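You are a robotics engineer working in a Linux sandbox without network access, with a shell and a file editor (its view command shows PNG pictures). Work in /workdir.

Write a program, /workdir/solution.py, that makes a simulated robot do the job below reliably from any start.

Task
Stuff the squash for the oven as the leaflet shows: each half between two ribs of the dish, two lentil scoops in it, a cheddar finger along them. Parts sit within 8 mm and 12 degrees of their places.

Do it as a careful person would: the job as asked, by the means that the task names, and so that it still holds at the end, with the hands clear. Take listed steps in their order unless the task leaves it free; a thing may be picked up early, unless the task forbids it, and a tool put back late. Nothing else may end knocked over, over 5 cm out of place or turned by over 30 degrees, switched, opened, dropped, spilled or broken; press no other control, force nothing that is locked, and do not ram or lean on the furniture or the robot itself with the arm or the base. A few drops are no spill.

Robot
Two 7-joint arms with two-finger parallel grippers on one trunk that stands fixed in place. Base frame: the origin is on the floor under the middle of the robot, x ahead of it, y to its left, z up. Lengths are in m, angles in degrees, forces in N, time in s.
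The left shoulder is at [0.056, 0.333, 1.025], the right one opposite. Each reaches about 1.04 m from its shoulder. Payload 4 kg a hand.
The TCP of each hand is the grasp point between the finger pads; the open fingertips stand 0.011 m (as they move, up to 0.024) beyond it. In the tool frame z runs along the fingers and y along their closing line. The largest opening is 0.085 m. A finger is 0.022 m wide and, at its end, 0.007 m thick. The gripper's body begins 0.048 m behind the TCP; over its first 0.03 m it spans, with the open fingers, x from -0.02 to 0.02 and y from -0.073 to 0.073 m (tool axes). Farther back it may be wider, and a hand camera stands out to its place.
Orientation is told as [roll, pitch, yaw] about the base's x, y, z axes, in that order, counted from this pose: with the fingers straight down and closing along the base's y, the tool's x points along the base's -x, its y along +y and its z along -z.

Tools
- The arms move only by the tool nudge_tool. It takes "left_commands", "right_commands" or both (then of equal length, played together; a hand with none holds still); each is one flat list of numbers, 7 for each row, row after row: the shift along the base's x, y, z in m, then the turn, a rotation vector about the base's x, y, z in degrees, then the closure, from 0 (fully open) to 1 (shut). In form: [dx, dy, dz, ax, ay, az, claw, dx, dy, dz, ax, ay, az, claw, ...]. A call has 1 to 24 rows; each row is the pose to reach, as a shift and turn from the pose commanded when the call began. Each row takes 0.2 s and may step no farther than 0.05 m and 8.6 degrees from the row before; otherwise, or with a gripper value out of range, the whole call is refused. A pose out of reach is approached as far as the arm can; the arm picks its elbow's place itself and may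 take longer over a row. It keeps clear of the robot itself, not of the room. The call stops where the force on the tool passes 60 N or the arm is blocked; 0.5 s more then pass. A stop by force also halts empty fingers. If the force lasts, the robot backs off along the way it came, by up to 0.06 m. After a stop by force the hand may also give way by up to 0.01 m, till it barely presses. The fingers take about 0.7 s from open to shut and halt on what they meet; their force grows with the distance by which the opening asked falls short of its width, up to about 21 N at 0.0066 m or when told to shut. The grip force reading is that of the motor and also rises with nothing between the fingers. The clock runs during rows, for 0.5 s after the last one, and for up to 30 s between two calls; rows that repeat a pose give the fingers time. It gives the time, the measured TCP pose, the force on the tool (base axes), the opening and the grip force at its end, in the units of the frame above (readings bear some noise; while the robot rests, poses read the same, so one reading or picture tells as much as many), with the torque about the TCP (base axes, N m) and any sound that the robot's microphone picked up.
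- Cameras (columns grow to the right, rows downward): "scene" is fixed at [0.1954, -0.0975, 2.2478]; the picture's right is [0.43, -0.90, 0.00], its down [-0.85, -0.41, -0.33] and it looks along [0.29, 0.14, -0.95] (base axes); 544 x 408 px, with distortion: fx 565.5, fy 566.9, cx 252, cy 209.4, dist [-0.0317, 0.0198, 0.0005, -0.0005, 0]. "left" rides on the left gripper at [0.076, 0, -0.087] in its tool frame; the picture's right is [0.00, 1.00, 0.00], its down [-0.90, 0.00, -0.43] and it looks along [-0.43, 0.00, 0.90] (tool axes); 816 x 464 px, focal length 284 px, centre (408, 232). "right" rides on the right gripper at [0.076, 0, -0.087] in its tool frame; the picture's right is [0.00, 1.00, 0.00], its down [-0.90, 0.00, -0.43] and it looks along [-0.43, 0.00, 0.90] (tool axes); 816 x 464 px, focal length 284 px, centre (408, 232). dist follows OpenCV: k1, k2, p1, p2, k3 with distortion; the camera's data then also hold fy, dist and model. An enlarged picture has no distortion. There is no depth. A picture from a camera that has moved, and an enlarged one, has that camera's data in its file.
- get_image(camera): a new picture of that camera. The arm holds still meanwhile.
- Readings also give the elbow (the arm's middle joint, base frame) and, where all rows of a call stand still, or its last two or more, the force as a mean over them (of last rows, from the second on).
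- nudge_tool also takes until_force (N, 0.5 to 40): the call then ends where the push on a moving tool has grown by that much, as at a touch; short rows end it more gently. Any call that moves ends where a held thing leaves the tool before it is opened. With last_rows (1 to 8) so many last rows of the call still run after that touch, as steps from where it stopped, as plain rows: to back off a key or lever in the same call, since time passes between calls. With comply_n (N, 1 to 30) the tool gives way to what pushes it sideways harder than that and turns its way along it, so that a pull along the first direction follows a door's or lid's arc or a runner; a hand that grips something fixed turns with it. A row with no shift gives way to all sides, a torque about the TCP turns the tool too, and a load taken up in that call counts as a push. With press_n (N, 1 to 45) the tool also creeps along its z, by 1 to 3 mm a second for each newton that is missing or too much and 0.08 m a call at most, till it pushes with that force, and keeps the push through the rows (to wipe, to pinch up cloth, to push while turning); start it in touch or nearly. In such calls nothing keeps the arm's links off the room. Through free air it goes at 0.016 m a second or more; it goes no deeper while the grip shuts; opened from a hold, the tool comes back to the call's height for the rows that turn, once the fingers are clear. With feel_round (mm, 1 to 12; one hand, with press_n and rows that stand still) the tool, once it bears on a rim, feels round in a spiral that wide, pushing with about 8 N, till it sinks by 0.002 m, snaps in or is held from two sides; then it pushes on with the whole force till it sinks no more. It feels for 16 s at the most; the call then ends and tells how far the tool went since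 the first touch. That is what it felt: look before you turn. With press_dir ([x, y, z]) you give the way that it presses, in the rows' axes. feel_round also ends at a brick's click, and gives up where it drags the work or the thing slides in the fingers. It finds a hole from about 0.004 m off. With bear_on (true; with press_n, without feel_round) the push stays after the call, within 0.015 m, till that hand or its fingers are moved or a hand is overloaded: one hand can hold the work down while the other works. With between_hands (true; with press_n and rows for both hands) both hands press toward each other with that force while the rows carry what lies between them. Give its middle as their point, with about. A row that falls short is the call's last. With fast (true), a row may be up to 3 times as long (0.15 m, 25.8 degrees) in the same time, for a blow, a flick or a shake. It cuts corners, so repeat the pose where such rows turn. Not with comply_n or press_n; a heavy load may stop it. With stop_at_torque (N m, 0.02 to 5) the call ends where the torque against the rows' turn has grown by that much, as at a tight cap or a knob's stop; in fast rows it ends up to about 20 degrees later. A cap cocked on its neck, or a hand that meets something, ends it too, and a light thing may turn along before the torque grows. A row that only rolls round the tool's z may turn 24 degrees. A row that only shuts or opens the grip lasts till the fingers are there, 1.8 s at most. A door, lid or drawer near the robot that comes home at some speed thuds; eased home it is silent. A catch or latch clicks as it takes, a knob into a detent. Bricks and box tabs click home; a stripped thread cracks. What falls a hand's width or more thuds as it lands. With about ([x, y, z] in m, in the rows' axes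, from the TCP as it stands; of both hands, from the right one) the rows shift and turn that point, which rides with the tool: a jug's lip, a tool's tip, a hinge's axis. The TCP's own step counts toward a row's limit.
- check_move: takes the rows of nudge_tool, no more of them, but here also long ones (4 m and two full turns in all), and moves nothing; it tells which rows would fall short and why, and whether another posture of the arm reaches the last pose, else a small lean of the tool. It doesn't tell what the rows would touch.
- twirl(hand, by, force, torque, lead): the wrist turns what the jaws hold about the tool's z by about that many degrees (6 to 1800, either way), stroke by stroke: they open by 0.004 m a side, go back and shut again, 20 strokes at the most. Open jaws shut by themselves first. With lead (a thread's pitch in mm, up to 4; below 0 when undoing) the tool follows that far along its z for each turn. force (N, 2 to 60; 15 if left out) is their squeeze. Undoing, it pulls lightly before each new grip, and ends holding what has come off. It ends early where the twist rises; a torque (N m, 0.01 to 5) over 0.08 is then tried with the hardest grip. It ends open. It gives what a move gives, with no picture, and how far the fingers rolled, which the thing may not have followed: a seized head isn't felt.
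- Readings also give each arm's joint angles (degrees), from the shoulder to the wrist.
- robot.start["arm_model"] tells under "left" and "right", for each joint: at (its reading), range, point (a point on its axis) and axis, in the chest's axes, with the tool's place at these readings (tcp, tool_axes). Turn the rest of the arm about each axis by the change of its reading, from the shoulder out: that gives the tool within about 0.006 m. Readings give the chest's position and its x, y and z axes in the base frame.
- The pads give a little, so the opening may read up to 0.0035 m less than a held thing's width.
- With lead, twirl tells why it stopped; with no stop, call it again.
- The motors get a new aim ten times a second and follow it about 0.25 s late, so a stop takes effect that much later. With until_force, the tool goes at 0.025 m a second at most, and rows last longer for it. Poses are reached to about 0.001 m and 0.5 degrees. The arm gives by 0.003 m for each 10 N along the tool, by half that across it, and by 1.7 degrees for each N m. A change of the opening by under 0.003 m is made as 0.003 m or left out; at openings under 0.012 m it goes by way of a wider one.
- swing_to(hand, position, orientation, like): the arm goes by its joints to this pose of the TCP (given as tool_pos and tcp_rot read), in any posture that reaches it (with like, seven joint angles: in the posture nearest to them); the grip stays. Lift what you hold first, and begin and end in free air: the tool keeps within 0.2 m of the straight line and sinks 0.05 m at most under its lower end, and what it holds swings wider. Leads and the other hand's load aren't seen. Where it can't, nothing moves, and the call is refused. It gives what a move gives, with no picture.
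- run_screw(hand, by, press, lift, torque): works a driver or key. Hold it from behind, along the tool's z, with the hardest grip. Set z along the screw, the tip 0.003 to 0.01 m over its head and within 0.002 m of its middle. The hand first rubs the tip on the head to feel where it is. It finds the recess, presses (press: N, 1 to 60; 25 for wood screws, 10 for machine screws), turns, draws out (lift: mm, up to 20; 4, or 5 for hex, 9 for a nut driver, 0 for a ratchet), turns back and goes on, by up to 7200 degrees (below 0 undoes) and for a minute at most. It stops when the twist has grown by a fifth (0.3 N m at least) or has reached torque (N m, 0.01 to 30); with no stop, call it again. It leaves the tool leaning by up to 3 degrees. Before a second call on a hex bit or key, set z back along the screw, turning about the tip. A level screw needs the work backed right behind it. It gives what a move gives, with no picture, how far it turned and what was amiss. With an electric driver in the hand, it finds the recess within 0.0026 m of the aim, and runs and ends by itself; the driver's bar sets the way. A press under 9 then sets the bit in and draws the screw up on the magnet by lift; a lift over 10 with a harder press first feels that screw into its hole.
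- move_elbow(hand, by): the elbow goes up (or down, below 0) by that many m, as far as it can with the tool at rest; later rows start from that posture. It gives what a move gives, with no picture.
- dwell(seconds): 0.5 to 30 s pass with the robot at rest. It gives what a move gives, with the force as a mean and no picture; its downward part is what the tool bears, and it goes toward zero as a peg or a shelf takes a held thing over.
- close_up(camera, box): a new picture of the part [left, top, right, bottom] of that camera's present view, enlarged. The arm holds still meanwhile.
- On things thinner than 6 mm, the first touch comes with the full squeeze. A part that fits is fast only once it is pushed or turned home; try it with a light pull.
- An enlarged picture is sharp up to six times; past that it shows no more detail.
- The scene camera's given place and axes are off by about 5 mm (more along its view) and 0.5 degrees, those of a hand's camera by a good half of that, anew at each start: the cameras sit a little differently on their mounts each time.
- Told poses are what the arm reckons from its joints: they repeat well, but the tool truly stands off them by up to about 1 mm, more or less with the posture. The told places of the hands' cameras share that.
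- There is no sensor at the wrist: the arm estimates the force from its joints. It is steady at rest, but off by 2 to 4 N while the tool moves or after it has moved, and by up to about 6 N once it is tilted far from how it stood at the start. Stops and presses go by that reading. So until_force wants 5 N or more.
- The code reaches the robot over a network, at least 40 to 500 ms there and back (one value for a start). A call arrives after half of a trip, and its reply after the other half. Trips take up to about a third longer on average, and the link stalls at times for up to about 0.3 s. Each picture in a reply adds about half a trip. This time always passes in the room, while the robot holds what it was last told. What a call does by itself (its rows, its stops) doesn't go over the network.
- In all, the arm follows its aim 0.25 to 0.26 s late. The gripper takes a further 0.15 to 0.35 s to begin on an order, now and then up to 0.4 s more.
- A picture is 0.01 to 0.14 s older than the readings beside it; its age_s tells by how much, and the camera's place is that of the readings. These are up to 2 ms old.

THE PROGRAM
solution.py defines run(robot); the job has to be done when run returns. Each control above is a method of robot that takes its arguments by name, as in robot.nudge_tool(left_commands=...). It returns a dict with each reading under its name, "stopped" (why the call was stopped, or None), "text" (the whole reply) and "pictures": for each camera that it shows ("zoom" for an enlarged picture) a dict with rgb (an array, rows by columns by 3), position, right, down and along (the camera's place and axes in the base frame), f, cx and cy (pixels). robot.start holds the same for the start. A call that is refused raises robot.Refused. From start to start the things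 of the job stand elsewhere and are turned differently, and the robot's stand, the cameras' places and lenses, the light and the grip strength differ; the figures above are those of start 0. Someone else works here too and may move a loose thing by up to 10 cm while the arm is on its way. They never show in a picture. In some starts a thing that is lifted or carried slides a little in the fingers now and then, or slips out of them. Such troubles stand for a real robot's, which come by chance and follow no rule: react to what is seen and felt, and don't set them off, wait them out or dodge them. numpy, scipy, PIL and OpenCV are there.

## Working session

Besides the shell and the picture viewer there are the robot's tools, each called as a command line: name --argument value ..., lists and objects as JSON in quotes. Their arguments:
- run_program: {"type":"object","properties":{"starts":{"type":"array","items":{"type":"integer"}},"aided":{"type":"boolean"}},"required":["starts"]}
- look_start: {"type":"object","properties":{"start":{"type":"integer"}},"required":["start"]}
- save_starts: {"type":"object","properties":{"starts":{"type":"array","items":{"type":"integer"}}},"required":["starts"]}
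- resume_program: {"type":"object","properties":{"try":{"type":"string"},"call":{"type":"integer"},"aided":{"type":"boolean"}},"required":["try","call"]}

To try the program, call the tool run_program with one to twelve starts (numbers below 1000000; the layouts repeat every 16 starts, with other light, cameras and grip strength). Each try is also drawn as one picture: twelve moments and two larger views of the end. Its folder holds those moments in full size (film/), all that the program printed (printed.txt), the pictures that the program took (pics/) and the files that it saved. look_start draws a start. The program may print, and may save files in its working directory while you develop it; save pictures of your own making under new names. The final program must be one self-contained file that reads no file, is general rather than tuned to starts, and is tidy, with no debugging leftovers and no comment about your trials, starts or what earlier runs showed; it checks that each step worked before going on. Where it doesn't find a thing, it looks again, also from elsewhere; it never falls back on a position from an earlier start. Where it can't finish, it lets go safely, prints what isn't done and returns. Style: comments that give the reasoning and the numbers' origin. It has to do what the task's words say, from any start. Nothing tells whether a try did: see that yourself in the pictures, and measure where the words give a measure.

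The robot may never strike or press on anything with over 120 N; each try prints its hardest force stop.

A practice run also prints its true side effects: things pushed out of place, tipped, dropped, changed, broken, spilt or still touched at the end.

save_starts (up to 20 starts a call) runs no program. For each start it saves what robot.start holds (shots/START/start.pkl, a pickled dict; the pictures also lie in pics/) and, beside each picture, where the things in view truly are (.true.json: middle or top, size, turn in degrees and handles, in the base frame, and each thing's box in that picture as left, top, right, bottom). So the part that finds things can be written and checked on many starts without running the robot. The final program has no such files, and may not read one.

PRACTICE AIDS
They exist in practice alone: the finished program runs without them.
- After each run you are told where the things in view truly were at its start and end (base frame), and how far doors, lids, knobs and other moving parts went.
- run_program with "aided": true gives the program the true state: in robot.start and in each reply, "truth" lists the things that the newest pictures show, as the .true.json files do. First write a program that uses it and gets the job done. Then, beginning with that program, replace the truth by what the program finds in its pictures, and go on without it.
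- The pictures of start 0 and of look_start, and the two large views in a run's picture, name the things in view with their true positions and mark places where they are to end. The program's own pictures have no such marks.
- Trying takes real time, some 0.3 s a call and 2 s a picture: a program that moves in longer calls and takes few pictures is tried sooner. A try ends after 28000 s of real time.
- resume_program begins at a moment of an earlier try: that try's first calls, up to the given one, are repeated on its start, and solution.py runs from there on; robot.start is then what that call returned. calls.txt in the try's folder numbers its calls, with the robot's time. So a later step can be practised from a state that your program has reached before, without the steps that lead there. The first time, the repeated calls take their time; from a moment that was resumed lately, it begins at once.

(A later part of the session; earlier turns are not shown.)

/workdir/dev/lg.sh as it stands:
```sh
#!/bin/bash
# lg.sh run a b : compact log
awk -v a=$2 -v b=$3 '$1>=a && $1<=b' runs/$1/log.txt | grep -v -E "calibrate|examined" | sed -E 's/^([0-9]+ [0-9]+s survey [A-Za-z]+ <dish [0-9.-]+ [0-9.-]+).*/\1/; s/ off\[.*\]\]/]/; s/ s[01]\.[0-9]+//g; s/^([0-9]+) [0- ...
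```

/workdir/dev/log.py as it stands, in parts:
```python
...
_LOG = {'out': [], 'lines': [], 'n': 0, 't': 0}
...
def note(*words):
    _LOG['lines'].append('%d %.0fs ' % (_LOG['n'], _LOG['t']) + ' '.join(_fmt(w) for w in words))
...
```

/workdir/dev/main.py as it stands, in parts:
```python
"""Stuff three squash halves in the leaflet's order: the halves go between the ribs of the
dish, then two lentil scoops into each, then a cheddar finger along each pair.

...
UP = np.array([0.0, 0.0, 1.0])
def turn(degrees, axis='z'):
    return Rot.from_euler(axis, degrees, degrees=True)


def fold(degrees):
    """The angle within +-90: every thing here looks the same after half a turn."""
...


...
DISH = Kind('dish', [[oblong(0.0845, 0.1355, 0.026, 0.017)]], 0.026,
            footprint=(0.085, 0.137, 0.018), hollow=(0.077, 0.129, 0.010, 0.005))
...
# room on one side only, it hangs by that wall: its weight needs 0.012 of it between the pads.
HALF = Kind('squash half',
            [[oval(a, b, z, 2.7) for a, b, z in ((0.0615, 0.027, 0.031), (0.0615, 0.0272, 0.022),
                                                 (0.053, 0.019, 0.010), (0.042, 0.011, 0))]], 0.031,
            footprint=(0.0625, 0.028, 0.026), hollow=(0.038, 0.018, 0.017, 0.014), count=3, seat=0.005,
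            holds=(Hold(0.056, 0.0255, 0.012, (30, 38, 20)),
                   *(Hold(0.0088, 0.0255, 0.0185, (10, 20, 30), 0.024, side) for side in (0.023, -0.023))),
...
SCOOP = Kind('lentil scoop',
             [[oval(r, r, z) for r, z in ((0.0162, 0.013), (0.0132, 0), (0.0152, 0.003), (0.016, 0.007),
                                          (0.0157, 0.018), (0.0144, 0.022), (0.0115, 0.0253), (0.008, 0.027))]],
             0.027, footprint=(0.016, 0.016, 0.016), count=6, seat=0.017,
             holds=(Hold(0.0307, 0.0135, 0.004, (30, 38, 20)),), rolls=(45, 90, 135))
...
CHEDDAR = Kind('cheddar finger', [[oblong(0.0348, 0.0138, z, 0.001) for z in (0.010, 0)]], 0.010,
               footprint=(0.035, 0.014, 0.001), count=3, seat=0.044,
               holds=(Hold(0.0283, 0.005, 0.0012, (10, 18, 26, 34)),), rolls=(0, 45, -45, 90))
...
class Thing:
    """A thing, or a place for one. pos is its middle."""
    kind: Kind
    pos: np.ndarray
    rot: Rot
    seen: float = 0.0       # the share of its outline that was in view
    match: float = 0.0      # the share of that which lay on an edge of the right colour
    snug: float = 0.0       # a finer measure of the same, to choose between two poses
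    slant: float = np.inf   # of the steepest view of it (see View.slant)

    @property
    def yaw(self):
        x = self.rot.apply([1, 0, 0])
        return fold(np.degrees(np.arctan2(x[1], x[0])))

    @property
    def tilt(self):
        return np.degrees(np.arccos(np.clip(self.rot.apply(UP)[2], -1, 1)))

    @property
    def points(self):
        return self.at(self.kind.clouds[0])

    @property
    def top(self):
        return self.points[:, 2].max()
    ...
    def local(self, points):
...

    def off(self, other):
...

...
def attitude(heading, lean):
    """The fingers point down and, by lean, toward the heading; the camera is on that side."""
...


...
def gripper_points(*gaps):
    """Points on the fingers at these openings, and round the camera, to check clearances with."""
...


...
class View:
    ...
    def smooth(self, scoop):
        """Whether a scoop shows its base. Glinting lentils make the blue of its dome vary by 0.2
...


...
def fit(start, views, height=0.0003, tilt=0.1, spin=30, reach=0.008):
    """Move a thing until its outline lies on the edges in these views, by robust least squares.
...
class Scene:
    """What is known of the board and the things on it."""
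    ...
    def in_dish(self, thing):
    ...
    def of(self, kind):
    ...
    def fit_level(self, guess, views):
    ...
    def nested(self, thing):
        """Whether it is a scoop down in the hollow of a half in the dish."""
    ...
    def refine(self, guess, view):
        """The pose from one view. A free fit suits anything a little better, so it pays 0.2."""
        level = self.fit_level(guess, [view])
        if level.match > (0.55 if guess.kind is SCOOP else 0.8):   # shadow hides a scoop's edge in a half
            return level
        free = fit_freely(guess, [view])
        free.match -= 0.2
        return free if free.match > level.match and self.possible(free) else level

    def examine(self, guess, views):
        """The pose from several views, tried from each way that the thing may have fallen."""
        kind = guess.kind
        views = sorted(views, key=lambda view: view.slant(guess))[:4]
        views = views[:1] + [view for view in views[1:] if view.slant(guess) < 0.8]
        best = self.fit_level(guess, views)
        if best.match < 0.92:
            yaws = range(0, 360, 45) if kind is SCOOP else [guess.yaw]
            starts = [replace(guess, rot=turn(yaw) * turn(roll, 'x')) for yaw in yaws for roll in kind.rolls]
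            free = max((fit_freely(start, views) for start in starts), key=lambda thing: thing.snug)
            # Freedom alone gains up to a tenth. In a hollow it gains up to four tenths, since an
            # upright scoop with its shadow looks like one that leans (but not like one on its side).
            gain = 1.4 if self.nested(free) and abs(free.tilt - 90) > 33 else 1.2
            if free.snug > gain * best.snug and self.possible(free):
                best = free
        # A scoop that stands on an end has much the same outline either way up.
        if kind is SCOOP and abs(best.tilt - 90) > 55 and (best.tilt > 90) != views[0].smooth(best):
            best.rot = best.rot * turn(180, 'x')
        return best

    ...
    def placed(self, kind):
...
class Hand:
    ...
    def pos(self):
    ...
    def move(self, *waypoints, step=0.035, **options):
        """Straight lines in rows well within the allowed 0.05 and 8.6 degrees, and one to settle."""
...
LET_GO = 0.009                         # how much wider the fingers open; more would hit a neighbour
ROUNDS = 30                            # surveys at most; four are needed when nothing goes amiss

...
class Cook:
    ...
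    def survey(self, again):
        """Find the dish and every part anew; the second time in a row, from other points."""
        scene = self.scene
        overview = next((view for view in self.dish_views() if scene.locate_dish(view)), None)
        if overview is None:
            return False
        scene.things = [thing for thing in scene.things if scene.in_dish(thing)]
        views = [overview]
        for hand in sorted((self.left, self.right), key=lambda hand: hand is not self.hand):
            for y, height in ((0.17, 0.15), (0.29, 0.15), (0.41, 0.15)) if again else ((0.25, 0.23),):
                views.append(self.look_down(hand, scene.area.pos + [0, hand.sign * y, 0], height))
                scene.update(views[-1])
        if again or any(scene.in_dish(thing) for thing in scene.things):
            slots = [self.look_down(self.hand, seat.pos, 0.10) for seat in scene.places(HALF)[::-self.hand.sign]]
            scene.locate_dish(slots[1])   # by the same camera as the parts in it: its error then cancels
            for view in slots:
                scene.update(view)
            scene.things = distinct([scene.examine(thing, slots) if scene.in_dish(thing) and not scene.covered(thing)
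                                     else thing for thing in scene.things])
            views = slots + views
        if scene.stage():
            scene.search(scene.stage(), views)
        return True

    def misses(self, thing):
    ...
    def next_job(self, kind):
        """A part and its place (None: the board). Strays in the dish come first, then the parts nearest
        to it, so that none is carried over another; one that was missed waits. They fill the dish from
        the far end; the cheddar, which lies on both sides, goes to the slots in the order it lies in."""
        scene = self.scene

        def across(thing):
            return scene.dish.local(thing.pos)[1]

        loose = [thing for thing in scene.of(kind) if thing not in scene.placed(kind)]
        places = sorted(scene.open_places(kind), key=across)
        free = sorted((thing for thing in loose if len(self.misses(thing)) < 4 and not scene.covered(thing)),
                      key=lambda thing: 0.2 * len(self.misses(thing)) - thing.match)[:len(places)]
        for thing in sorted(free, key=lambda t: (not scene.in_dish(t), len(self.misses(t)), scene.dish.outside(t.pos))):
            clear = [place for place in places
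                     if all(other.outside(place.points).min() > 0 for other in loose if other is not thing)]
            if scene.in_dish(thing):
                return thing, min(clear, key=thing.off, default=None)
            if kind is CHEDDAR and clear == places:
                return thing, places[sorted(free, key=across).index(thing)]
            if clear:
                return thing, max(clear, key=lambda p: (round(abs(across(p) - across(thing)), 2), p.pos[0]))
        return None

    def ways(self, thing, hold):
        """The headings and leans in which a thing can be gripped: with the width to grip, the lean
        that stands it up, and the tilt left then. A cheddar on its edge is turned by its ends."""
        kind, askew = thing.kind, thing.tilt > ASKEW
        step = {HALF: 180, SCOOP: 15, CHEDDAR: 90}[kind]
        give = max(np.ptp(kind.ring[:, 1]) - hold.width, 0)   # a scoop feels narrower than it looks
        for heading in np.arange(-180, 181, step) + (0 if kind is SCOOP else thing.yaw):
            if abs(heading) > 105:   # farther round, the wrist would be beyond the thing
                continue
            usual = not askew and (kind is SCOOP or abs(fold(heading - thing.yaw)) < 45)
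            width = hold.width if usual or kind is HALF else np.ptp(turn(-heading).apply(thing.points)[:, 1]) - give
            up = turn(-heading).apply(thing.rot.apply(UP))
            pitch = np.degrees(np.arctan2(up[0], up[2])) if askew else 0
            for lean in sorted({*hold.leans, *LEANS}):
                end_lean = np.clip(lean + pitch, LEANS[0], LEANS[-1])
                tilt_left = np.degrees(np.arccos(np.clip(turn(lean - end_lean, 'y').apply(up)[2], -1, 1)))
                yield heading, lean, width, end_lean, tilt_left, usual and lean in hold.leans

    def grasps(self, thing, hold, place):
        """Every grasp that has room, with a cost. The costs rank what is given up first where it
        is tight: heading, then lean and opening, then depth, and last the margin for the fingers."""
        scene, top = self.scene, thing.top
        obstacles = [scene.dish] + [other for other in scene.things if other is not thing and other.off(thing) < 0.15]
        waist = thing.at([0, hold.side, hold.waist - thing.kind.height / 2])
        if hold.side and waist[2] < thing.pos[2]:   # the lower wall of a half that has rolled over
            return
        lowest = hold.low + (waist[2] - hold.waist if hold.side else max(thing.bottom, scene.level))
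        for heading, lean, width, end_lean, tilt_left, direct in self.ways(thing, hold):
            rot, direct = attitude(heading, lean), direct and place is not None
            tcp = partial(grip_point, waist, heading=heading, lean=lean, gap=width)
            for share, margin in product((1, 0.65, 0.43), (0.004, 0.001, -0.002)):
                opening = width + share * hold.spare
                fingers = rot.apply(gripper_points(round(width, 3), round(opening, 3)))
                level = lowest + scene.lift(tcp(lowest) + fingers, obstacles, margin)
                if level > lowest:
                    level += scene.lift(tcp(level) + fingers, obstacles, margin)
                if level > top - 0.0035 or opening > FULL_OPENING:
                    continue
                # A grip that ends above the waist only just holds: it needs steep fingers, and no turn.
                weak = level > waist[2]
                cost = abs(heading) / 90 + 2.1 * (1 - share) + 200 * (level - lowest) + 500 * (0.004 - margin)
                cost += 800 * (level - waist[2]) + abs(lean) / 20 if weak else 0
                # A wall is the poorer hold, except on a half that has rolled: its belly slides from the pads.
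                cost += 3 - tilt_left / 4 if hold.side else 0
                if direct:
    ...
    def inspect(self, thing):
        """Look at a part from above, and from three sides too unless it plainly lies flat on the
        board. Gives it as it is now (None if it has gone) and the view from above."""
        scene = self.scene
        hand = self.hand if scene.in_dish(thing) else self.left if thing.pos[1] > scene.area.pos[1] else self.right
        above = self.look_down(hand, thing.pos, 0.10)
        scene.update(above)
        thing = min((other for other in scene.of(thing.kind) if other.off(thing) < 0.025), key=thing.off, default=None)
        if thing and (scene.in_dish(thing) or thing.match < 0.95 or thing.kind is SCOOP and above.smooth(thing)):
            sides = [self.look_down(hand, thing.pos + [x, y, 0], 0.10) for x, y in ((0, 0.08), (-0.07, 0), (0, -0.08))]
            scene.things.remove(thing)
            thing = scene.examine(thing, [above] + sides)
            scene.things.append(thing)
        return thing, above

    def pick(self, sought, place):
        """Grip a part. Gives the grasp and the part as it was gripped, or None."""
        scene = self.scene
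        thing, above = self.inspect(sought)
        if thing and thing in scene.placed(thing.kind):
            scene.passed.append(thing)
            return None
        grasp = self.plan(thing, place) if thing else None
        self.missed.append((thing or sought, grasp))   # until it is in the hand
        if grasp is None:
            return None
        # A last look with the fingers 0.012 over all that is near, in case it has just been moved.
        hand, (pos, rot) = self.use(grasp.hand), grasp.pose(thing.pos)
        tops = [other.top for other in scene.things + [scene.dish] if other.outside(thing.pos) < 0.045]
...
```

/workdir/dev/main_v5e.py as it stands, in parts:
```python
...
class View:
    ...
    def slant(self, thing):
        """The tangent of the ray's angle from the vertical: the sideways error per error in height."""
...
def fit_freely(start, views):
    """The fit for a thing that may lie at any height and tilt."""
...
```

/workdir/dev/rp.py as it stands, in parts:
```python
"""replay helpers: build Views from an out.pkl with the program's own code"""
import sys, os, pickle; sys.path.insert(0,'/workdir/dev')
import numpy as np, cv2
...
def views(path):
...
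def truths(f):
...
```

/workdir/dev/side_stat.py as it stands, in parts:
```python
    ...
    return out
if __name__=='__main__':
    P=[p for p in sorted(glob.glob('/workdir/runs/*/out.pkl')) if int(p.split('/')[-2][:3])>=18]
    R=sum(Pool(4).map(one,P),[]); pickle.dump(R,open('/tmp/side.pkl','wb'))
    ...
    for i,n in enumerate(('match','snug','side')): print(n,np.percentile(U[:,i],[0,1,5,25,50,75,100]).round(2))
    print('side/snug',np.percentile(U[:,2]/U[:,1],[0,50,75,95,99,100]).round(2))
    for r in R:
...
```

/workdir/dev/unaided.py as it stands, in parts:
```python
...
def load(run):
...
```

```bash
cd /workdir && cp dev/main.py solution.py && cat > dev/side_stat2.py <<'E'
"""scoops in hollows in looks from 0.10 above: level fit against a fit on its side; and snug of parts on the board"""
import sys,glob,pickle; sys.path.insert(0,'/workdir/dev')
from rp import *
from multiprocessing import Pool
def one(path):
    out=[]; oth=[]
    try: V=views(path)
    except Exception as e: return out,oth
    k=0
    for f in V:
        if not f['truth'] or abs(f['pos'][2]-0.86)>0.006 or f['gap']<0.08: continue
        if np.degrees((f['rot']*attitude(0,18).inv()).magnitude())>2: continue
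        T=truths(f); v=None
        for t in T:
            d=np.hypot(t.pos[0]-0.06-f['pos'][0],t.pos[1]-f['pos'][1])
            if t.kind in (HALF,CHEDDAR) and t.pos[2]<0.7775 and d<0.015:
                v=v or f['mk'](); lv=fit(Thing(t.kind,np.r_[t.pos[:2],0.7603+t.kind.height/2],t.rot),[v]); oth.append((t.kind.name,t.tt,lv.match,lv.snug))
            if t.kind is not SCOOP or not 0.788<t.pos[2]<0.7935 or d>0.035: continue
            if any(c.kind is CHEDDAR and c.off(t)<0.05 for c in T): continue
            k+=1
            if t.tt<5 and k%4: continue
            v=v or f['mk'](); g=Thing(SCOOP,np.r_[t.pos[:2],0.7603+0.017+0.0135],turn(0)); lv=fit(g,[v])
            side=max((fit(replace(lv,pos=lv.pos+0.002*UP,rot=turn(y)*turn(90,'x')),[v]) for y in range(0,360,45)),key=lambda x:x.snug)
            out.append((path.split('/')[-2],f['n'],t.tt,lv.match,lv.snug,side.snug,side.match))
    return out,oth
if __name__=='__main__':
    P=[p for p in sorted(glob.glob('/workdir/runs/*/out.pkl')) if int(p.split('/')[-2][:3])>=18]
    Q=Pool(2).map(one,P); R=sum((q[0] for q in Q),[]); O=sum((q[1] for q in Q),[]); pickle.dump((R,O),open('/tmp/side2.pkl','wb'))
    for name,sel in (('upright',lambda t:t<5),('lying',lambda t:70<t<110),('inverted',lambda t:t>170)):
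        U=np.array([r[3:6] for r in R if sel(r[2])]); print(name,len(U))
        if not len(U): continue
        for i,n in enumerate(('match','snug','side')): print('  ',n,np.percentile(U[:,i],[0,1,5,25,50,75,95,100]).round(2))
        print('   side/snug',np.percentile(U[:,2]/(U[:,1]+1e-9),[0,1,5,25,50,75,95,99,100]).round(2))
    for k in ('squash half','cheddar finger'):
        for name,sel in (('upright',lambda t:t<5 or t>175 and k[0]=='c'),('other',lambda t:5<=t<=175)):
            U=np.array([o[2:] for o in O if o[0]==k and sel(o[1])])
            if len(U): print(k,name,len(U),'match',np.percentile(U[:,0],[0,1,5,50,100]).round(2),'snug',np.percentile(U[:,1],[0,1,5,25,50,100]).round(2))
E
time python3 dev/side_stat2.py 2>&1 | tail -40
```

```text
upright 572
   match [0.66 0.75 0.79 0.86 0.91 0.95 0.99 1.  ]
   snug [0.51 0.61 0.66 0.75 0.79 0.84 0.88 0.93]
   side [0.53 0.55 0.57 0.62 0.65 0.67 0.7  0.75]
   side/snug [0.69 0.71 0.74 0.78 0.81 0.85 0.93 1.02 1.26]
lying 230
   match [0.39 0.44 0.64 0.74 0.83 0.88 0.94 0.99]
   snug [0.26 0.3  0.47 0.56 0.6  0.65 0.72 0.79]
   side [0.39 0.42 0.62 0.69 0.77 0.8  0.88 0.91]
   side/snug [0.83 0.87 0.95 1.12 1.29 1.42 1.51 1.6  1.72]
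inverted 14
   match [0.96 0.96 0.97 0.99 0.99 1.   1.   1.  ]
   snug [0.83 0.83 0.83 0.84 0.86 0.89 0.9  0.9 ]
   side [0.66 0.66 0.66 0.68 0.69 0.72 0.73 0.74]
   side/snug [0.76 0.76 0.77 0.77 0.78 0.85 0.87 0.87 0.87]
squash half upright 323 match [0.95 0.97 1.   1.   1.  ] snug [0.83 0.86 0.93 0.96 0.97 0.99]
cheddar finger upright 240 match [0.76 0.93 1.   1.   1.  ] snug [0.75 0.89 0.93 0.96 0.98 1.  ]
cheddar finger other 9 match [0.   0.02 0.06 0.45 0.86] snug [0.   0.01 0.05 0.42 0.43 0.67]
real	2m20.102s
user	2m40.574s
sys	0m24.265s
```

```bash
cd /workdir && cat > dev/side_stat3.py <<'E'
"""scoops in the dish, several views: best free fit against the level one"""
import sys,glob,pickle; sys.path.insert(0,'/workdir/dev')
from rp import *
from multiprocessing import Pool
def one(path):
    out=[]
    try: V=views(path)
    except Exception as e: return out
    ok=lambda f: f['truth'] and abs(f['pos'][2]-0.86)<0.006 and f['gap']>0.08 and np.degrees((f['rot']*attitude(0,18).inv()).magnitude())<2
    groups=[];g=[]
    for f in V:
        if ok(f) and (not g or f['n']-g[-1]['n']<=3): g.append(f)
        else:
            groups.append(g); g=[f] if ok(f) else []
    groups.append(g); k=0; done=set()
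    for g in groups:
        for sub in ([g[:3],g[3:7]] if len(g)>=7 else [g[:3]] if len(g) in (3,5,6) else [g] if len(g)==4 else []):
            T=truths(sub[0])+truths(sub[1]); vs=None; here=set()
            for t in T:
                if t.kind is not SCOOP or not 0.778<t.pos[2]<0.7935 or tuple(t.pos) in here: continue
                here.add(tuple(t.pos))
                if any(c.kind is CHEDDAR and c.off(t)<0.05 for c in T): continue
                if min(np.hypot(t.pos[0]-0.06-f['pos'][0],t.pos[1]-f['pos'][1]) for f in sub)>(0.045 if len(sub)==3 else 0.01): continue
                k+=1
                if t.tt<5 and k%14 and len(sub)==3: continue
                key=(tuple(t.pos),len(sub))
                if key in done: continue
                done.add(key)
                vs=vs or [f['mk']() for f in sub]
                guess=Thing(SCOOP,np.r_[t.pos[:2],0.7603+0.017+0.0135],turn(0))
                w=sorted(vs,key=lambda v:v.slant(guess))[:4]; w=w[:1]+[v for v in w[1:] if v.slant(guess)<0.8]
                lv=fit(guess,w)
                fr=[fit_freely(replace(lv,rot=turn(y)*turn(r,'x')),w) for y in range(0,360,45) for r in SCOOP.rolls]
                b=max(fr,key=lambda x:x.snug); s=max([x for x in fr if abs(x.tilt-90)<20] or [b],key=lambda x:x.snug)
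                out.append((path.split('/')[-2],sub[0]['n'],len(sub),t.pos[2],t.tt,lv.match,lv.snug,b.snug,b.tilt,s.snug,s.tilt))
    return out
if __name__=='__main__':
    P=[p for p in sorted(glob.glob('/workdir/runs/*/out.pkl')) if int(p.split('/')[-2][:3])>=20]
    R=sum(Pool(2).map(one,P,1),[]); pickle.dump(R,open('/tmp/side3.pkl','wb'))
E
cat > /tmp/s3.py <<'E'
import pickle,numpy as np
R=pickle.load(open('/tmp/side3.pkl','rb')); A=np.array([r[2:] for r in R],float)
n,z,tt,m,lv,b,bt,s,st=A.T
for name,sel in (('upright hollow',(tt<5)&(z>0.788)),('lying hollow',(abs(tt-90)<20)&(z>0.790)),('lying dish floor',(abs(tt-90)<20)&(z<0.790))):
    print(name,sel.sum(),'best is on side:',(abs(bt-90)<33)[sel].sum())
    p=[0,1,5,25,50,75,95,99,100]
    print('  level match',np.percentile(m[sel],p).round(2)); print('  side/level',np.percentile((s/lv)[sel],p).round(2)); print('  side/best',np.percentile((s/b)[sel],p).round(2)); print('  best/level',np.percentile((b/lv)[sel],p).round(2))
    for i in np.where(sel&(((abs(bt-90)<33)|(b/lv>1.4)) if name[0]=='u' else ((abs(bt-90)>=33)|(b/lv<1.2)|(m>0.92))))[0][:14]: print('     ',R[i][:3],np.round(R[i][3:],2))
E
time timeout 570 python3 dev/side_stat3.py 2>&1 | tail; python3 /tmp/s3.py
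```

```text
upright hollow 95 best is on side: 4
  level match [0.63 0.64 0.67 0.73 0.79 0.82 0.86 0.9  0.9 ]
  side/level [0.87 0.87 0.89 0.9  0.93 0.96 1.01 1.06 1.15]
  side/best [0.8  0.83 0.83 0.86 0.88 0.9  0.93 1.   1.  ]
  best/level [1.01 1.01 1.02 1.03 1.05 1.08 1.13 1.16 1.18]
      ('034_start78', 609, 3) [ 0.79  0.    0.68  0.58  0.61 71.2   0.61 71.2 ]
      ('044_start93', 637, 3) [ 0.79  0.    0.66  0.52  0.6  70.73  0.6  70.73]
      ('047_start6202', 244, 4) [  0.79   0.     0.68   0.58   0.67 121.     0.53  84.07]
      ('051_start10505', 561, 3) [ 0.79  0.    0.7   0.57  0.62 69.28  0.56 89.33]
lying hollow 84 best is on side: 84
  level match [0.54 0.54 0.59 0.7  0.73 0.76 0.83 0.85 0.86]
  side/level [1.12 1.15 1.17 1.32 1.39 1.48 1.6  1.66 1.67]
  side/best [1. 1. 1. 1. 1. 1. 1. 1. 1.]
  best/level [1.12 1.15 1.17 1.32 1.39 1.48 1.6  1.66 1.67]
      ('020_start41', 220, 3) [ 0.79 88.    0.75  0.56  0.65 86.59  0.65 86.59]
      ('039_start86', 313, 3) [ 0.79 88.    0.83  0.64  0.73 76.28  0.73 76.28]
      ('043_start90', 497, 4) [ 0.79 88.    0.72  0.51  0.6  86.84  0.6  86.84]
      ('051_start10505', 561, 3) [ 0.79 88.    0.79  0.6   0.72 81.37  0.72 81.37]
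      ('051_start10505', 606, 4) [ 0.79 88.    0.75  0.54  0.62 84.4   0.62 84.4 ]
      ('051_start10505', 633, 3) [ 0.79 88.    0.86  0.67  0.75 81.35  0.75 81.35]
      ('051_start10505', 824, 3) [ 0.79 88.    0.85  0.64  0.75 80.97  0.75 80.97]
lying dish floor 23 best is on side: 23
  level match [0.4  0.41 0.43 0.5  0.55 0.57 0.6  0.61 0.62]
  side/level [1.5  1.51 1.55 1.65 1.8  2.02 2.16 2.2  2.22]
  side/best [1. 1. 1. 1. 1. 1. 1. 1. 1.]
  best/level [1.5  1.51 1.55 1.65 1.8  2.02 2.16 2.2  2.22]
real	3m28.534s
user	4m53.531s
sys	0m13.897s
```

```bash
cd /workdir && python3 - <<'E'
s=open('dev/main.py').read()
def rep(a,b):
    global s
    assert s.count(a)==1,(s.count(a),a); s=s.replace(a,b)
rep('''    @property
    def points(self):
''','''    @property
    def lying(self):
        """Whether it is a scoop on its side. Its yaw is then the direction in which it would roll."""
        return self.kind is SCOOP and abs(self.tilt - 90) < 30

    @property
    def points(self):
''')
rep('''        level = self.fit_level(guess, [view])
        if level.match >''','''        level = self.fit_level(guess, [view])
        if guess.kind is SCOOP and level.slant < 0.35 and level.snug < 0.8:
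            # From above, one on its side is nearly as round: only the finer measure tells them apart.
            starts = [Thing(SCOOP, level.pos + 0.002 * UP, turn(yaw) * turn(90, 'x')) for yaw in range(0, 360, 45)]
            level = max([level] + [fit(start, [view]) for start in starts], key=lambda thing: thing.snug)
        if level.match >''')
rep('''        if best.match < 0.92:
''','''        if best.match < 0.92 or guess.lying:
''')
rep('''            # Freedom alone gains up to a tenth. In a hollow it gains up to four tenths, since an
            # upright scoop with its shadow looks like one that leans (but not like one on its side).
            gain = 1.4 if self.nested(free) and abs(free.tilt - 90) > 33 else 1.2
''','''            # Freedom alone gains up to a tenth. In a hollow, an upright scoop with its shadow looks
            # like one that leans, by up to four tenths, but not at all like one on its side.
            gain = np.interp(abs(free.tilt - 90), (12, 33), (1.05, 1.4)) if self.nested(free) else 1.2
''')
rep('''            if scene.in_dish(thing):
                return thing, min(clear, key=thing.off, default=None)
''','''            if thing.lying and scene.nested(thing) and self.misses(thing):
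                # The fingers need room at its ends, so the other scoop has to come out of that half.
                for other in filter(scene.nested, scene.things):
                    if other is not thing and other.off(thing) < 0.05 and len(self.misses(other)) < TRIES:
                        return other, None
            if scene.in_dish(thing):
                return thing, min(clear, key=thing.off, default=None)
''')
rep("len(self.misses(thing)) < 4 and","len(self.misses(thing)) < TRIES and")
rep('''ROUNDS = 30 ''','''TRIES = 4                              # for a part at one spot; squeezing it more often would harm it
ROUNDS = 30 ''')
rep("(0 if kind is SCOOP else thing.yaw):","(0 if kind is SCOOP and not thing.lying else thing.yaw):")
rep('''        scene, top = self.scene, thing.top
''','''        scene = self.scene
''')
rep('''            tcp = partial(grip_point, waist, heading=heading, lean=lean, gap=width)
''','''            tcp = partial(grip_point, waist, heading=heading, lean=lean, gap=width)
            # A scoop on its side slides out of a grip above its axis, unless that is by its flat ends.
            highest = waist[2] + 0.003 if thing.lying and abs(fold(heading - thing.yaw)) > 1 else thing.top - 0.0035
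''')
rep("if level > top - 0.0035 or","if level > highest or")
rep('''        if thing and (scene.in_dish(thing) or thing.match < 0.95 or thing.kind is SCOOP and above.smooth(thing)):
''','''        if thing and (scene.in_dish(thing) or thing.match < 0.95 or thing.lying
                      or thing.kind is SCOOP and above.smooth(thing)):
''')
rep('''        thing, above = self.inspect(sought)
        if thing and thing in scene.placed(thing.kind):
''','''        stray = sought not in scene.placed(sought.kind)
        thing, above = self.inspect(sought)
        if stray and thing and thing in scene.placed(thing.kind):
''')
open('dev/main.py','w').write(s)
E
awk 'length>120' dev/main.py
cat >> /tmp/s3.py <<'E'
g=np.interp(abs(bt-90),(12,33),(1.05,1.4)); say=b>g*lv
print('upright called askew',(say&(tt<5)&(z>0.788)).sum(),'lying missed',(~say&(abs(tt-90)<20)&(z>0.790)).sum(), np.percentile(bt[(abs(tt-90)<20)&(z>0.790)],[0,5,50,95,100]))
E
python3 /tmp/s3.py | tail -1
grep -h -A2 -E "plan \[.* w2[4-7]\.[0-9] .*ASIDE" runs/0[34]*/log.txt | grep -E "plan|grip|GRIP" | cut -c1-90 | head -24
cat > dev/level.py <<'E'


_init = Scene.locate_dish
def _locate(s, view):
    first = s.dish is None; ok = _init(s, view)
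    if ok and first: s.level, s.levels = 0.7603, [0.7603] * 5; s.dish.pos[2] = s.level + DISH.height / 2
    return ok
Scene.locate_dish = _locate
E
cat dev/main.py dev/level.py dev/log.py > solution.py
```

```text
upright called askew 0 lying missed 0 [ 75.62462814  78.79646748  84.76074442  88.9936186  106.32425633]
```

resume_program --try "050_start10505" --call 253 --aided true

```text
start 10505: the program ran to its end; ended at 1152 s after 294 calls; force stops 0; side effects: none; picture: runs/053_start10505/film.png
truly, at the start (base frame, m): hollow squash half middle [0.662, 0.405, 0.775], turned -90.0 degrees; lentil stuffing scoop middle [0.689, -0.152, 0.773], turned 116.0 degrees; lentil stuffing scoop middle [0.633, -0.157, 0.773], turned -67.0 degrees; cheddar finger middle [0.552, 0.375, 0.765], turned 0.0 degrees; hollow squash half middle [0.662, 0.322, 0.775], turned -90.0 degrees; lentil stuffing scoop middle [0.697, -0.215, 0.773], turned -90.0 degrees; lentil stuffing scoop middle [0.635, -0.21, 0.773], turned -7.0 degrees; cheddar finger middle [0.566, 0.244, 0.765], turned -10.0 degrees; hollow squash half middle [0.662, 0.239, 0.775], turned -90.0 degrees; lentil stuffing scoop middle [0.697, -0.285, 0.773], turned -90.0 degrees; lentil stuffing scoop middle [0.622, -0.285, 0.773], turned -90.0 degrees; cheddar finger middle [0.552, -0.215, 0.765], turned 0.0 degrees; ribbed oven dish middle [0.644, 0.05, 0.773], turned -90.0 degrees; walnut carving board middle [0.622, 0.05, 0.755], turned -90.0 degrees; squash leaflet middle [0.886, -0.144, 0.883], turned -91.0 degrees
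truly, at the end (base frame, m): hollow squash half middle [0.642, 0.131, 0.78], turned -90.0 degrees; lentil stuffing scoop middle [0.661, 0.13, 0.79], turned 115.0 degrees; lentil stuffing scoop middle [0.623, 0.132, 0.79], turned -102.0 degrees; cheddar finger middle [0.644, 0.131, 0.809], turned 91.0 degrees; hollow squash half middle [0.642, 0.049, 0.78], turned -90.0 degrees; lentil stuffing scoop middle [0.662, 0.047, 0.79], turned -90.0 degrees; lentil stuffing scoop middle [0.627, -0.034, 0.79], turned -70.0 degrees; cheddar finger middle [0.644, 0.048, 0.809], turned 91.0 degrees; hollow squash half middle [0.643, -0.034, 0.78], turned -90.0 degrees; lentil stuffing scoop middle [0.662, -0.035, 0.79], turned -92.0 degrees; lentil stuffing scoop middle [0.624, 0.05, 0.79], turned -90.0 degrees; cheddar finger middle [0.644, -0.033, 0.809], turned -91.0 degrees; cream side plate middle [0.651, 0.631, 0.76], turned 16.0 degrees
All three halves are stuffed.
calls 294 troubles 5 drops 0 max tilt 0
```

```bash
cd /workdir && cp dev/main_v5e.py solution.py; bash dev/lg.sh 053_start10505 0 215 150
```

```text
2 stopped right None 1.7 -2.4 -0.7 [1.2, -0.1, 0.3] [31.0, 72.1, 19.1, 6.6, -31.9, 114.0, 132.4]
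24 survey False <dish 644.6 50.4
32 inspect <scoop 629.2 -33.3 792.2 y-88.6 t85 m0.84 err 0.2 0.7 0.2 TILT88>
32 plan [right h91 l0>0 w26.9 o41 ASIDE]
40 stopped right stopped in row 3 (right hand): the held thing left the tool; 0.7 1.4 1.7 [-0.2, -0.4, -1.6] [40.7, 59.2, 33.5, 55.8, -30.1, 72.3, 79.
43 NOGRIP 0.02693 0.04093 0.0407 0
57 survey False <dish 643.7 48.3
65 inspect <scoop 663.6 -33.5 790.6 y-6.4 t0 m0.78 err -0.4 -0.5 0.6>
65 plan [right h0 l0>0 w30.7 o45 ASIDE]
73 grip 0.0307 0.0263 0.0283 4.8
77 LAID [658.1, -143.6, 806.1]
91 survey False <dish 643.3 48.2
99 inspect <scoop 627.9 -33.5 791.4 y-88.9 t86 m0.92 err -0.1 -0.5 -0.6 TILT88>
99 plan [right h91 l38>37 w26.8 o33 ASIDE]
105 grip 0.02677 0.02407 0.026 7.2
109 LAID [615.0, -204.2, 803.7]
116 SWING
124 survey False <dish 643.6 48.3
128 inspect <scoop 652.7 -143.1 773.8 y3.5 t0 m1.00 err 0.7 -0.1 0.8>
128 plan [right h0 l30>30 w30.7 o45 direct]
132 grip 0.0307 0.028 0.0304 6.4
143 done
151 inspect <scoop 622.5 -205.3 775.0 y1.5 t86 m1.00 err 0.5 -0.3 -0.0 TILT88>
151 plan [right h91 l-10>55 w30.7 o45 ASIDE]
155 grip 0.03067 0.02797 0.0299 4
160 LAID [640.4, -193.9, 788.3]
174 survey False <dish 643.7 48.3
178 inspect <scoop 646.2 -193.2 773.8 y-0.7 t0 m1.00 err 1.2 -0.2 0.8>
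178 plan [right h0 l30>30 w30.7 o45 direct]
182 grip 0.0307 0.028 0.0299 4.3
191 done
204 survey False <dish 643.5 48.4
206 inspect <finge 565.6 243.7 765.2 y80.3 t0 m1.00 err -0.4 -0.3 0.2 0.3>
206 plan [left h-100 l10>10 w28.3 o42 direct]
210 grip 0.0283 0.0256 0.0281 7.7
```

```bash
cd /workdir && cat > dev/tip.py <<'E'


# development: lets some scoops go on their side over the hollow
_rng = np.random.default_rng(int(time.time()) % 1000); _TIP = {'done': set(), 'now': 0}
_plan, _deliver = Cook.plan, Cook.deliver
def _tip_plan(s, thing, place):
    _TIP['now'] = 0
    if thing.kind is SCOOP and place is not None and thing.tilt < 1 and not s.scene.in_dish(thing):
        slot = round(s.scene.dish.local(place.pos)[1] / 0.0825)
        second = any(t.off(place) < 0.06 for t in s.scene.of(SCOOP) if s.scene.in_dish(t))
        if slot not in _TIP['done'] and second == (slot == 0):
            way = _rng.choice([-1, 1]); keep = SCOOP.holds
            SCOOP.holds = (replace(keep[0], leans=(-10,) if way > 0 else (55,)),)
            g = _plan(s, thing, place); SCOOP.holds = keep
            if g and g.direct: _TIP['now'] = way; _TIP['slot'] = slot; return g
    return _plan(s, thing, place)
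def _tip_deliver(s, grasp, held, place):
    ok = _deliver(s, grasp, held, place)
    if ok and _TIP['now']:
        h = grasp.hand; mid = h.pos + h.rot.apply(held.pos); rot = attitude(0, grasp.lean + 65 * _TIP['now'])
        rot = rot if _rng.random() < 0.7 else turn(_rng.uniform(-35, 35)) * rot
        inward = -np.sign(s.scene.dish.local(place.pos)[0]) * _rng.uniform(-0.002, 0.008) * (_TIP['slot'] != 0)
        pos = mid + [inward, 0, 0] - rot.apply(held.pos)
        pos[2] += s.scene.level + 0.038 - (pos + rot.apply(gripper_points(0.03)))[:, 2].min()
        h.move((h.pos + 0.012 * UP, h.rot), (pos + 0.012 * UP, rot), (pos, rot), step=0.01)
        _TIP['done'].add(_TIP['slot']); _LOG['drops'] = _LOG.get('drops', 0) + 1; note('TIPPED', _TIP['slot'], _TIP['now'], inward * 1000.0)
    return ok
Cook.plan, Cook.deliver = _tip_plan, _tip_deliver
ROUNDS = 45
E
cat dev/main.py dev/log.py dev/tip.py > solution.py && python3 -c "import solution"
```

```text
(no output)
```

run_program --starts '[10000,10101,10606,10707]' --aided true

```text
start 10000: the program ran to its end; ended at 561 s after 325 calls; force stops 0; side effects: none; picture: runs/054_start10000/film.png
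truly, at the start (base frame, m): hollow squash half middle [0.712, 0.455, 0.775], turned -90.0 degrees; lentil stuffing scoop middle [0.747, -0.095, 0.773], turned -90.0 degrees; lentil stuffing scoop middle [0.68, -0.077, 0.773], turned -76.0 degrees; cheddar finger middle [0.602, 0.425, 0.765], turned 0.0 degrees; hollow squash half middle [0.712, 0.372, 0.775], turned -90.0 degrees; lentil stuffing scoop middle [0.756, -0.155, 0.773], turned -68.0 degrees; lentil stuffing scoop middle [0.672, -0.165, 0.773], turned -90.0 degrees; cheddar finger middle [0.602, 0.31, 0.765], turned 0.0 degrees; hollow squash half middle [0.712, 0.289, 0.775], turned -90.0 degrees; lentil stuffing scoop middle [0.747, -0.235, 0.773], turned -90.0 degrees; lentil stuffing scoop middle [0.672, -0.235, 0.773], turned -90.0 degrees; cheddar finger middle [0.602, -0.165, 0.765], turned 0.0 degrees; walnut carving board middle [0.672, 0.1, 0.755], turned -90.0 degrees; ribbed oven dish middle [0.694, 0.1, 0.773], turned -90.0 degrees
truly, at the end (base frame, m): hollow squash half middle [0.694, 0.183, 0.78], turned -90.0 degrees; lentil stuffing scoop middle [0.676, 0.183, 0.79], turned -90.0 degrees; lentil stuffing scoop middle [0.713, 0.183, 0.79], turned 18.0 degrees; cheddar finger middle [0.695, 0.183, 0.809], turned 90.0 degrees; hollow squash half middle [0.692, 0.1, 0.78], turned -90.0 degrees; lentil stuffing scoop middle [0.713, 0.1, 0.79], turned -81.0 degrees; lentil stuffing scoop middle [0.674, 0.099, 0.79], turned -85.0 degrees; cheddar finger middle [0.693, 0.099, 0.809], turned 90.0 degrees; hollow squash half middle [0.693, 0.017, 0.78], turned -90.0 degrees; lentil stuffing scoop middle [0.678, 0.017, 0.79], turned -175.0 degrees; lentil stuffing scoop middle [0.713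, 0.017, 0.79], turned -89.0 degrees; cheddar finger middle [0.694, 0.018, 0.809], turned -90.0 degrees; cream side plate middle [0.76, 0.658, 0.76], turned -8.0 degrees
All three halves are stuffed.
calls 325 troubles 3 drops 1 max tilt 0

start 10101: the program ran to its end; ended at 719 s after 400 calls; force stops 0; side effects: none; picture: runs/054_start10101/film.png
truly, at the start (base frame, m): hollow squash half middle [0.712, 0.255, 0.775], turned -90.0 degrees; lentil stuffing scoop middle [0.747, -0.295, 0.773], turned -90.0 degrees; lentil stuffing scoop middle [0.666, -0.309, 0.773], turned -96.0 degrees; cheddar finger middle [0.583, 0.217, 0.765], turned 161.0 degrees; hollow squash half middle [0.712, 0.172, 0.775], turned -90.0 degrees; lentil stuffing scoop middle [0.747, -0.365, 0.773], turned -90.0 degrees; lentil stuffing scoop middle [0.672, -0.365, 0.773], turned -90.0 degrees; cheddar finger middle [0.588, 0.11, 0.765], turned -89.0 degrees; hollow squash half middle [0.712, 0.089, 0.775], turned -90.0 degrees; lentil stuffing scoop middle [0.747, -0.435, 0.773], turned -90.0 degrees; lentil stuffing scoop middle [0.672, -0.435, 0.773], turned -90.0 degrees; cheddar finger middle [0.602, -0.365, 0.765], turned 0.0 degrees
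truly, at the end (base frame, m): hollow squash half middle [0.692, -0.019, 0.78], turned -90.0 degrees; lentil stuffing scoop middle [0.712, -0.018, 0.79], turned -90.0 degrees; lentil stuffing scoop middle [0.673, -0.018, 0.79], turned -100.0 degrees; cheddar finger middle [0.693, -0.019, 0.809], turned 91.0 degrees; hollow squash half middle [0.693, -0.1, 0.78], turned -90.0 degrees; lentil stuffing scoop middle [0.715, -0.099, 0.79], turned -90.0 degrees; lentil stuffing scoop middle [0.677, -0.099, 0.79], turned 75.0 degrees; cheddar finger middle [0.693, -0.101, 0.809], turned -89.0 degrees; hollow squash half middle [0.693, -0.182, 0.78], turned -91.0 degrees; lentil stuffing scoop middle [0.712, -0.181, 0.79], turned -92.0 degrees; lentil stuffing scoop middle [0.674, -0.181, 0.79], turned -91.0 degrees; cheddar finger middle [0.695, -0.182, 0.809], turned -91.0 degrees; cream side plate middle [0.745, 0.448, 0.76], turned -10.0 degrees
All three halves are stuffed.
calls 400 troubles 5 drops 1 max tilt 0

start 10606: the program ran to its end; ended at 1283 s after 637 calls; force stops 0; side effects: sq scoop01 on the floor; sq scoop01 broken; picture: runs/054_start10606/film.png
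truly, at the start (base frame, m): hollow squash half middle [0.612, 0.405, 0.775], turned -90.0 degrees; lentil stuffing scoop middle [0.647, -0.145, 0.773], turned -90.0 degrees; lentil stuffing scoop middle [0.572, -0.145, 0.773], turned -90.0 degrees; cheddar finger middle [0.502, 0.375, 0.765], turned 0.0 degrees; hollow squash half middle [0.612, 0.322, 0.775], turned -90.0 degrees; lentil stuffing scoop middle [0.643, -0.208, 0.773], turned 106.0 degrees; lentil stuffing scoop middle [0.572, -0.215, 0.773], turned -90.0 degrees; cheddar finger middle [0.502, 0.26, 0.765], turned 0.0 degrees; hollow squash half middle [0.612, 0.239, 0.775], turned -90.0 degrees; lentil stuffing scoop middle [0.647, -0.285, 0.773], turned -90.0 degrees; lentil stuffing scoop middle [0.572, -0.285, 0.773], turned -90.0 degrees; cheddar finger middle [0.502, -0.215, 0.765], turned 0.0 degrees; cream side plate middle [0.615, 0.567, 0.76], turned 1.0 degrees; ribbed oven dish middle [0.594, 0.05, 0.773], turned -90.0 degrees; walnut carving board middle [0.572, 0.05, 0.755], turned -90.0 degrees; dinner fork middle [0.805, 0.217, 0.772], turned 19.0 degrees
truly, at the end (base frame, m): hollow squash half middle [0.593, 0.132, 0.78], turned -90.0 degrees; lentil stuffing scoop middle [0.612, 0.134, 0.79], turned -90.0 degrees; lentil stuffing scoop middle [0.084, -0.273, 0.011], turned 130.0 degrees; cheddar finger middle [0.502, 0.375, 0.765], turned 0.0 degrees; hollow squash half middle [0.593, 0.05, 0.78], turned -90.0 degrees; lentil stuffing scoop middle [0.576, 0.131, 0.79], turned 101.0 degrees; lentil stuffing scoop middle [0.61, 0.052, 0.79], turned -90.0 degrees; cheddar finger middle [0.502, 0.26, 0.765], turned 0.0 degrees; hollow squash half middle [0.595, -0.032,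 0.78], turned -90.0 degrees; lentil stuffing scoop middle [0.617, -0.033, 0.79], turned 78.0 degrees; lentil stuffing scoop middle [0.575, 0.051, 0.79], turned -90.0 degrees; cheddar finger middle [0.502, -0.215, 0.765], turned 0.0 degrees; cream side plate middle [0.615, 0.567, 0.76], turned 1.0 degrees
Not in place: 1 x lentil scoop, 3 x cheddar finger
calls 637 troubles 13 drops 3 max tilt 0

start 10707: the program ran to its end; ended at 934 s after 506 calls; force stops 0; side effects: none; picture: runs/054_start10707/film.png
truly, at the start (base frame, m): hollow squash half middle [0.612, 0.355, 0.775], turned -90.0 degrees; lentil stuffing scoop middle [0.647, -0.195, 0.773], turned -90.0 degrees; lentil stuffing scoop middle [0.572, -0.195, 0.773], turned -90.0 degrees; cheddar finger middle [0.485, 0.319, 0.765], turned -4.0 degrees; hollow squash half middle [0.612, 0.272, 0.775], turned -90.0 degrees; lentil stuffing scoop middle [0.647, -0.265, 0.773], turned -90.0 degrees; lentil stuffing scoop middle [0.572, -0.265, 0.773], turned -90.0 degrees; cheddar finger middle [0.49, 0.22, 0.765], turned -38.0 degrees; hollow squash half middle [0.612, 0.189, 0.775], turned -90.0 degrees; lentil stuffing scoop middle [0.647, -0.335, 0.773], turned -90.0 degrees; lentil stuffing scoop middle [0.561, -0.326, 0.773], turned 115.0 degrees; cheddar finger middle [0.5, -0.278, 0.765], turned 167.0 degrees; ribbed oven dish middle [0.594, 0.0, 0.773], turned -90.0 degrees; walnut carving board middle [0.572, 0.0, 0.755], turned -90.0 degrees
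truly, at the end (base frame, m): hollow squash half middle [0.592, 0.081, 0.78], turned -90.0 degrees; lentil stuffing scoop middle [0.574, 0.082, 0.79], turned -90.0 degrees; lentil stuffing scoop middle [0.612, 0.081, 0.79], turned -91.0 degrees; cheddar finger middle [0.593, 0.081, 0.809], turned 90.0 degrees; hollow squash half middle [0.593, 0.0, 0.78], turned -90.0 degrees; lentil stuffing scoop middle [0.611, -0.083, 0.79], turned -100.0 degrees; lentil stuffing scoop middle [0.613, -0.001, 0.79], turned 76.0 degrees; cheddar finger middle [0.594, 0.0, 0.809], turned -90.0 degrees; hollow squash half middle [0.593, -0.082, 0.78], turned -90.0 degrees; lentil stuffing scoop middle [0.574, -0.081, 0.79], turned -90.0 degrees; lentil stuffing scoop middle [0.574, 0.0, 0.79], turned 113.0 degrees; cheddar finger middle [0.594, -0.082, 0.809], turned 90.0 degrees; cream side plate middle [0.598, 0.544, 0.76], turned 0.0 degrees
All three halves are stuffed.
calls 506 troubles 8 drops 1 max tilt 0
```

```bash
cd /workdir && cp dev/main_v5e.py solution.py; for s in 10000 10101 10707 10606; do echo == $s; bash dev/lg.sh 054_start$s 85 640 118 | grep -v -E "survey|done|finge|l30>30 w30.7 o45 direct|t0 m1.00|grip 0.0307 0.028|l10>10 w28.3|grip 0.0283" | sed -E 's/ err [0-9.-]+ [0-9.-]+ [0-9.-]+//; s/stopped in row//; s/\(right hand\): the held thing//; s/; .*//' | head -48; done
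```

```text
== 10000
86 grip 0.0307 0.027 0.0293 8.6
116 inspect <scoop 701.9 184.3 790.5 y-38.2 t0 m0.77>
116 plan [left h-90 l30>30 w30.7 o40 direct]
163 plan [right h0 l0>0 w30.7 o45 ASIDE]
178 plan [right h0 l55>55 w30.7 o45 direct]
190 stopped right None -1.1 1.4 -2 [5.5, 1.3, -11.1] [29.2, 79.4, 39.2, 2.1, -37.8, 96.1, -27.9]
190 TIPPED -1 -1 0.7459
215 inspect <scoop 683.3 19.4 790.4 y-25.1 t0 m0.78>
215 plan [right h90 l30>30 w30.7 o40 direct]
== 10101
95 inspect <scoop 666.5 -310.0 773.8 y1.4 t0 m0.99>
110 inspect <scoop 747.3 -366.3 773.9 y1.0 t0 m0.99>
125 inspect <scoop 672.4 -365.8 773.9 y-5.6 t0 m0.98>
125 plan [right h0 l-10>-10 w30.7 o45 direct]
135 TIPPED 0 1 0
160 inspect <scoop 670.8 -99.3 792.8 y-88.5 t88 m0.89 TILT88>
160 plan [right h91 l0>0 w26.1 o32 ASIDE]
166 grip 0.02611 0.02341 0.026 8.2
170 LAID [682.0, -290.2, 808.6]
194 inspect <scoop 675.5 -290.7 775.7 y-2.0 t88 m0.97 TILT88>
194 plan [right h88 l-10>55 w30.7 o45 ASIDE]
198 grip 0.03065 0.02795 0.0299 3.3
203 LAID [694.8, -319.9, 788.9]
221 inspect <scoop 700.8 -319.8 773.8 y-14.9 t0 m0.99>
227 grip 0.0307 0.0271 0.0296 6.6
238 plan [right h0 l55>55 w30.7 o45 direct]
245 NODELIVER
248 LAID [694.6, -318.5, 789.2]
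255 SWING
267 inspect <scoop 705.4 -319.4 773.9 y-2.2 t0 m0.99>
267 plan [right h0 l55>55 w30.7 o45 direct]
274 NODELIVER
277 LAID [696.1, -320.2, 789.0]
295 plan [right h0 l0>0 w30.7 o45 ASIDE]
310 inspect <scoop 672.6 -435.8 773.9 y-2.1 t0 m0.99>
338 plan [left h1 l18>18 w28.3 o42 direct]
== 10707
126 inspect <scoop 572.9 -265.3 774.0 y3.1 t0 m0.99>
126 plan [right h0 l55>55 w30.7 o45 direct]
139 TIPPED 0 -1 -0
149 SWING
165 inspect <scoop 581.3 2.0 792.5 y-84.2 t82 m0.88 TILT88>
165 plan [left h-84 l20>20 w27.9 o42 ASIDE]
176 NOGRIP 0.02791 0.04191 0.0415 0
198 inspect <scoop 617.5 -0.8 791.5 y-3.9 t0 m0.84>
198 plan [right h0 l0>0 w30.7 o45 ASIDE]
204 stopped right  3  left the tool
208 grip 0.0307 0.022 0.024 5
209 stopped right  3  left the tool
231 inspect <scoop 615.9 -0.2 790.8 y10.9 t0 m0.76>
231 plan [left h0 l0>0 w30.7 o45 ASIDE]
237 grip 0.0307 0.0263 0.0285 3.6
241 LAID [610.2, 188.8, 806.2]
263 inspect <scoop 585.3 1.8 792.9 y-83.6 t82 m0.94 TILT88>
263 plan [right h96 l38>30 w27.9 o34 ASIDE]
269 grip 0.02793 0.024 0.026 5
273 LAID [596.3, -199.8, 798.2]
289 plan [left h0 l0>0 w30.7 o45 ASIDE]
312 inspect <scoop 599.3 -199.8 776.0 y0.3 t86 m0.98 TILT88>
312 plan [right h90 l55>-10 w30.6 o45 ASIDE]
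318 grip 0.03064 0.027 0.0293 7.3
323 LAID [606.9, -211.4, 794.0]
330 SWING
348 grip 0.0307 0.027 0.0295 6.8
397 inspect <scoop 613.9 -1.3 791.4 y-2.0 t0 m0.75>
== 10606
87 grip 0.0307 0.0266 0.0291 9.4
93 TIPPED 1 1 0.1799
118 inspect <scoop 570.3 132.3 791.5 y-20.1 t180 m0.69 TILT180>
118 plan [left h0 l0>0 w30.7 o45 ASIDE]
126 grip 0.03067 0.0266 0.0289 8.3
130 LAID [578.0, 240.1, 805.7]
154 inspect <scoop 572.2 240.1 774.5 y-6.6 t180 m0.97 TILT180>
154 plan [left h0 l55>-10 w30.7 o45 ASIDE]
160 grip 0.0307 0.0271 0.0296 6.9
164 LAID [581.3, 249.4, 793.3]
204 inspect <scoop 579.8 249.4 775.3 y89.7 t86 m0.98 TILT88>
204 plan [left h-0 l55>-10 w30.7 o45 ASIDE]
210 grip 0.03068 0.0266 0.0291 9.5
214 LAID [579.2, 249.5, 793.6]
232 plan [left h0 l55>55 w30.7 o45 direct]
238 grip 0.0307 0.0271 0.0296 6.6
246 TIPPED -1 -1 0.9644
256 SWING
272 inspect <scoop 618.1 -32.9 792.5 y-62.5 t75 m0.81 TILT88>
272 plan [right h-63 l0>0 w29.8 o44 ASIDE]
278 stopped right  3  left the tool
280 stopped right  3  left the tool
282 grip 0.02978 0.0191 0.0213 6.8
286 LAID [608.1, -141.0, 808.5]
310 inspect <scoop 602.1 -143.3 771.3 y2.3 t100 m0.80 TILT87>
310 plan [right h92 l-10>55 w30.7 o45 ASIDE]
314 grip 0.03067 0.02797 0.0299 4.6
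317 stopped right None -2.1 0.1 0.9 [-0.2, -0.0, 0.7] [-15.9, 36.3, -27.2, 145.0, -21.2, -47.9, 21.3]
318 stopped right None -0.7 0.5 -0.2 [-2.4, -0.0, -49.2] [-41.7, 80.8, -85.7, 144.9, -46.3, -92.4, 73.9]
319 LAID [519.8, -310.5, 839.2]
326 SWING
353 inspect <scoop 572.2 -215.5 773.8 y4.5 t0 m0.99>
370 plan [right h0 l55>55 w30.7 o45 direct]
382 TIPPED 0 -1 0
392 SWING
408 inspect <scoop 578.3 53.6 792.4 y-85.4 t78 m0.91 TILT88>
408 plan [left h-85 l20>20 w29.1 o35 ASIDE]
419 NOGRIP 0.02912 0.03514 0.0356 0
441 inspect <scoop 613.5 51.0 791.1 y79.7 t0 m0.70>
441 plan [right h0 l0>0 w30.7 o45 ASIDE]
449 grip 0.0307 0.0256 0.0283 7.1
453 LAID [609.3, -140.6, 805.7]
475 inspect <scoop 581.3 49.8 791.8 y80.2 t81 m0.89 TILT88>
475 plan [left h-100 l55>45 w28.3 o34 ASIDE]
481 grip 0.02828 0.0235 0.026 7.5
485 LAID [593.3, 258.8, 799.4]
492 SWING
527 inspect <scoop 600.4 258.2 774.9 y0.6 t86 m0.98 TILT88>
```

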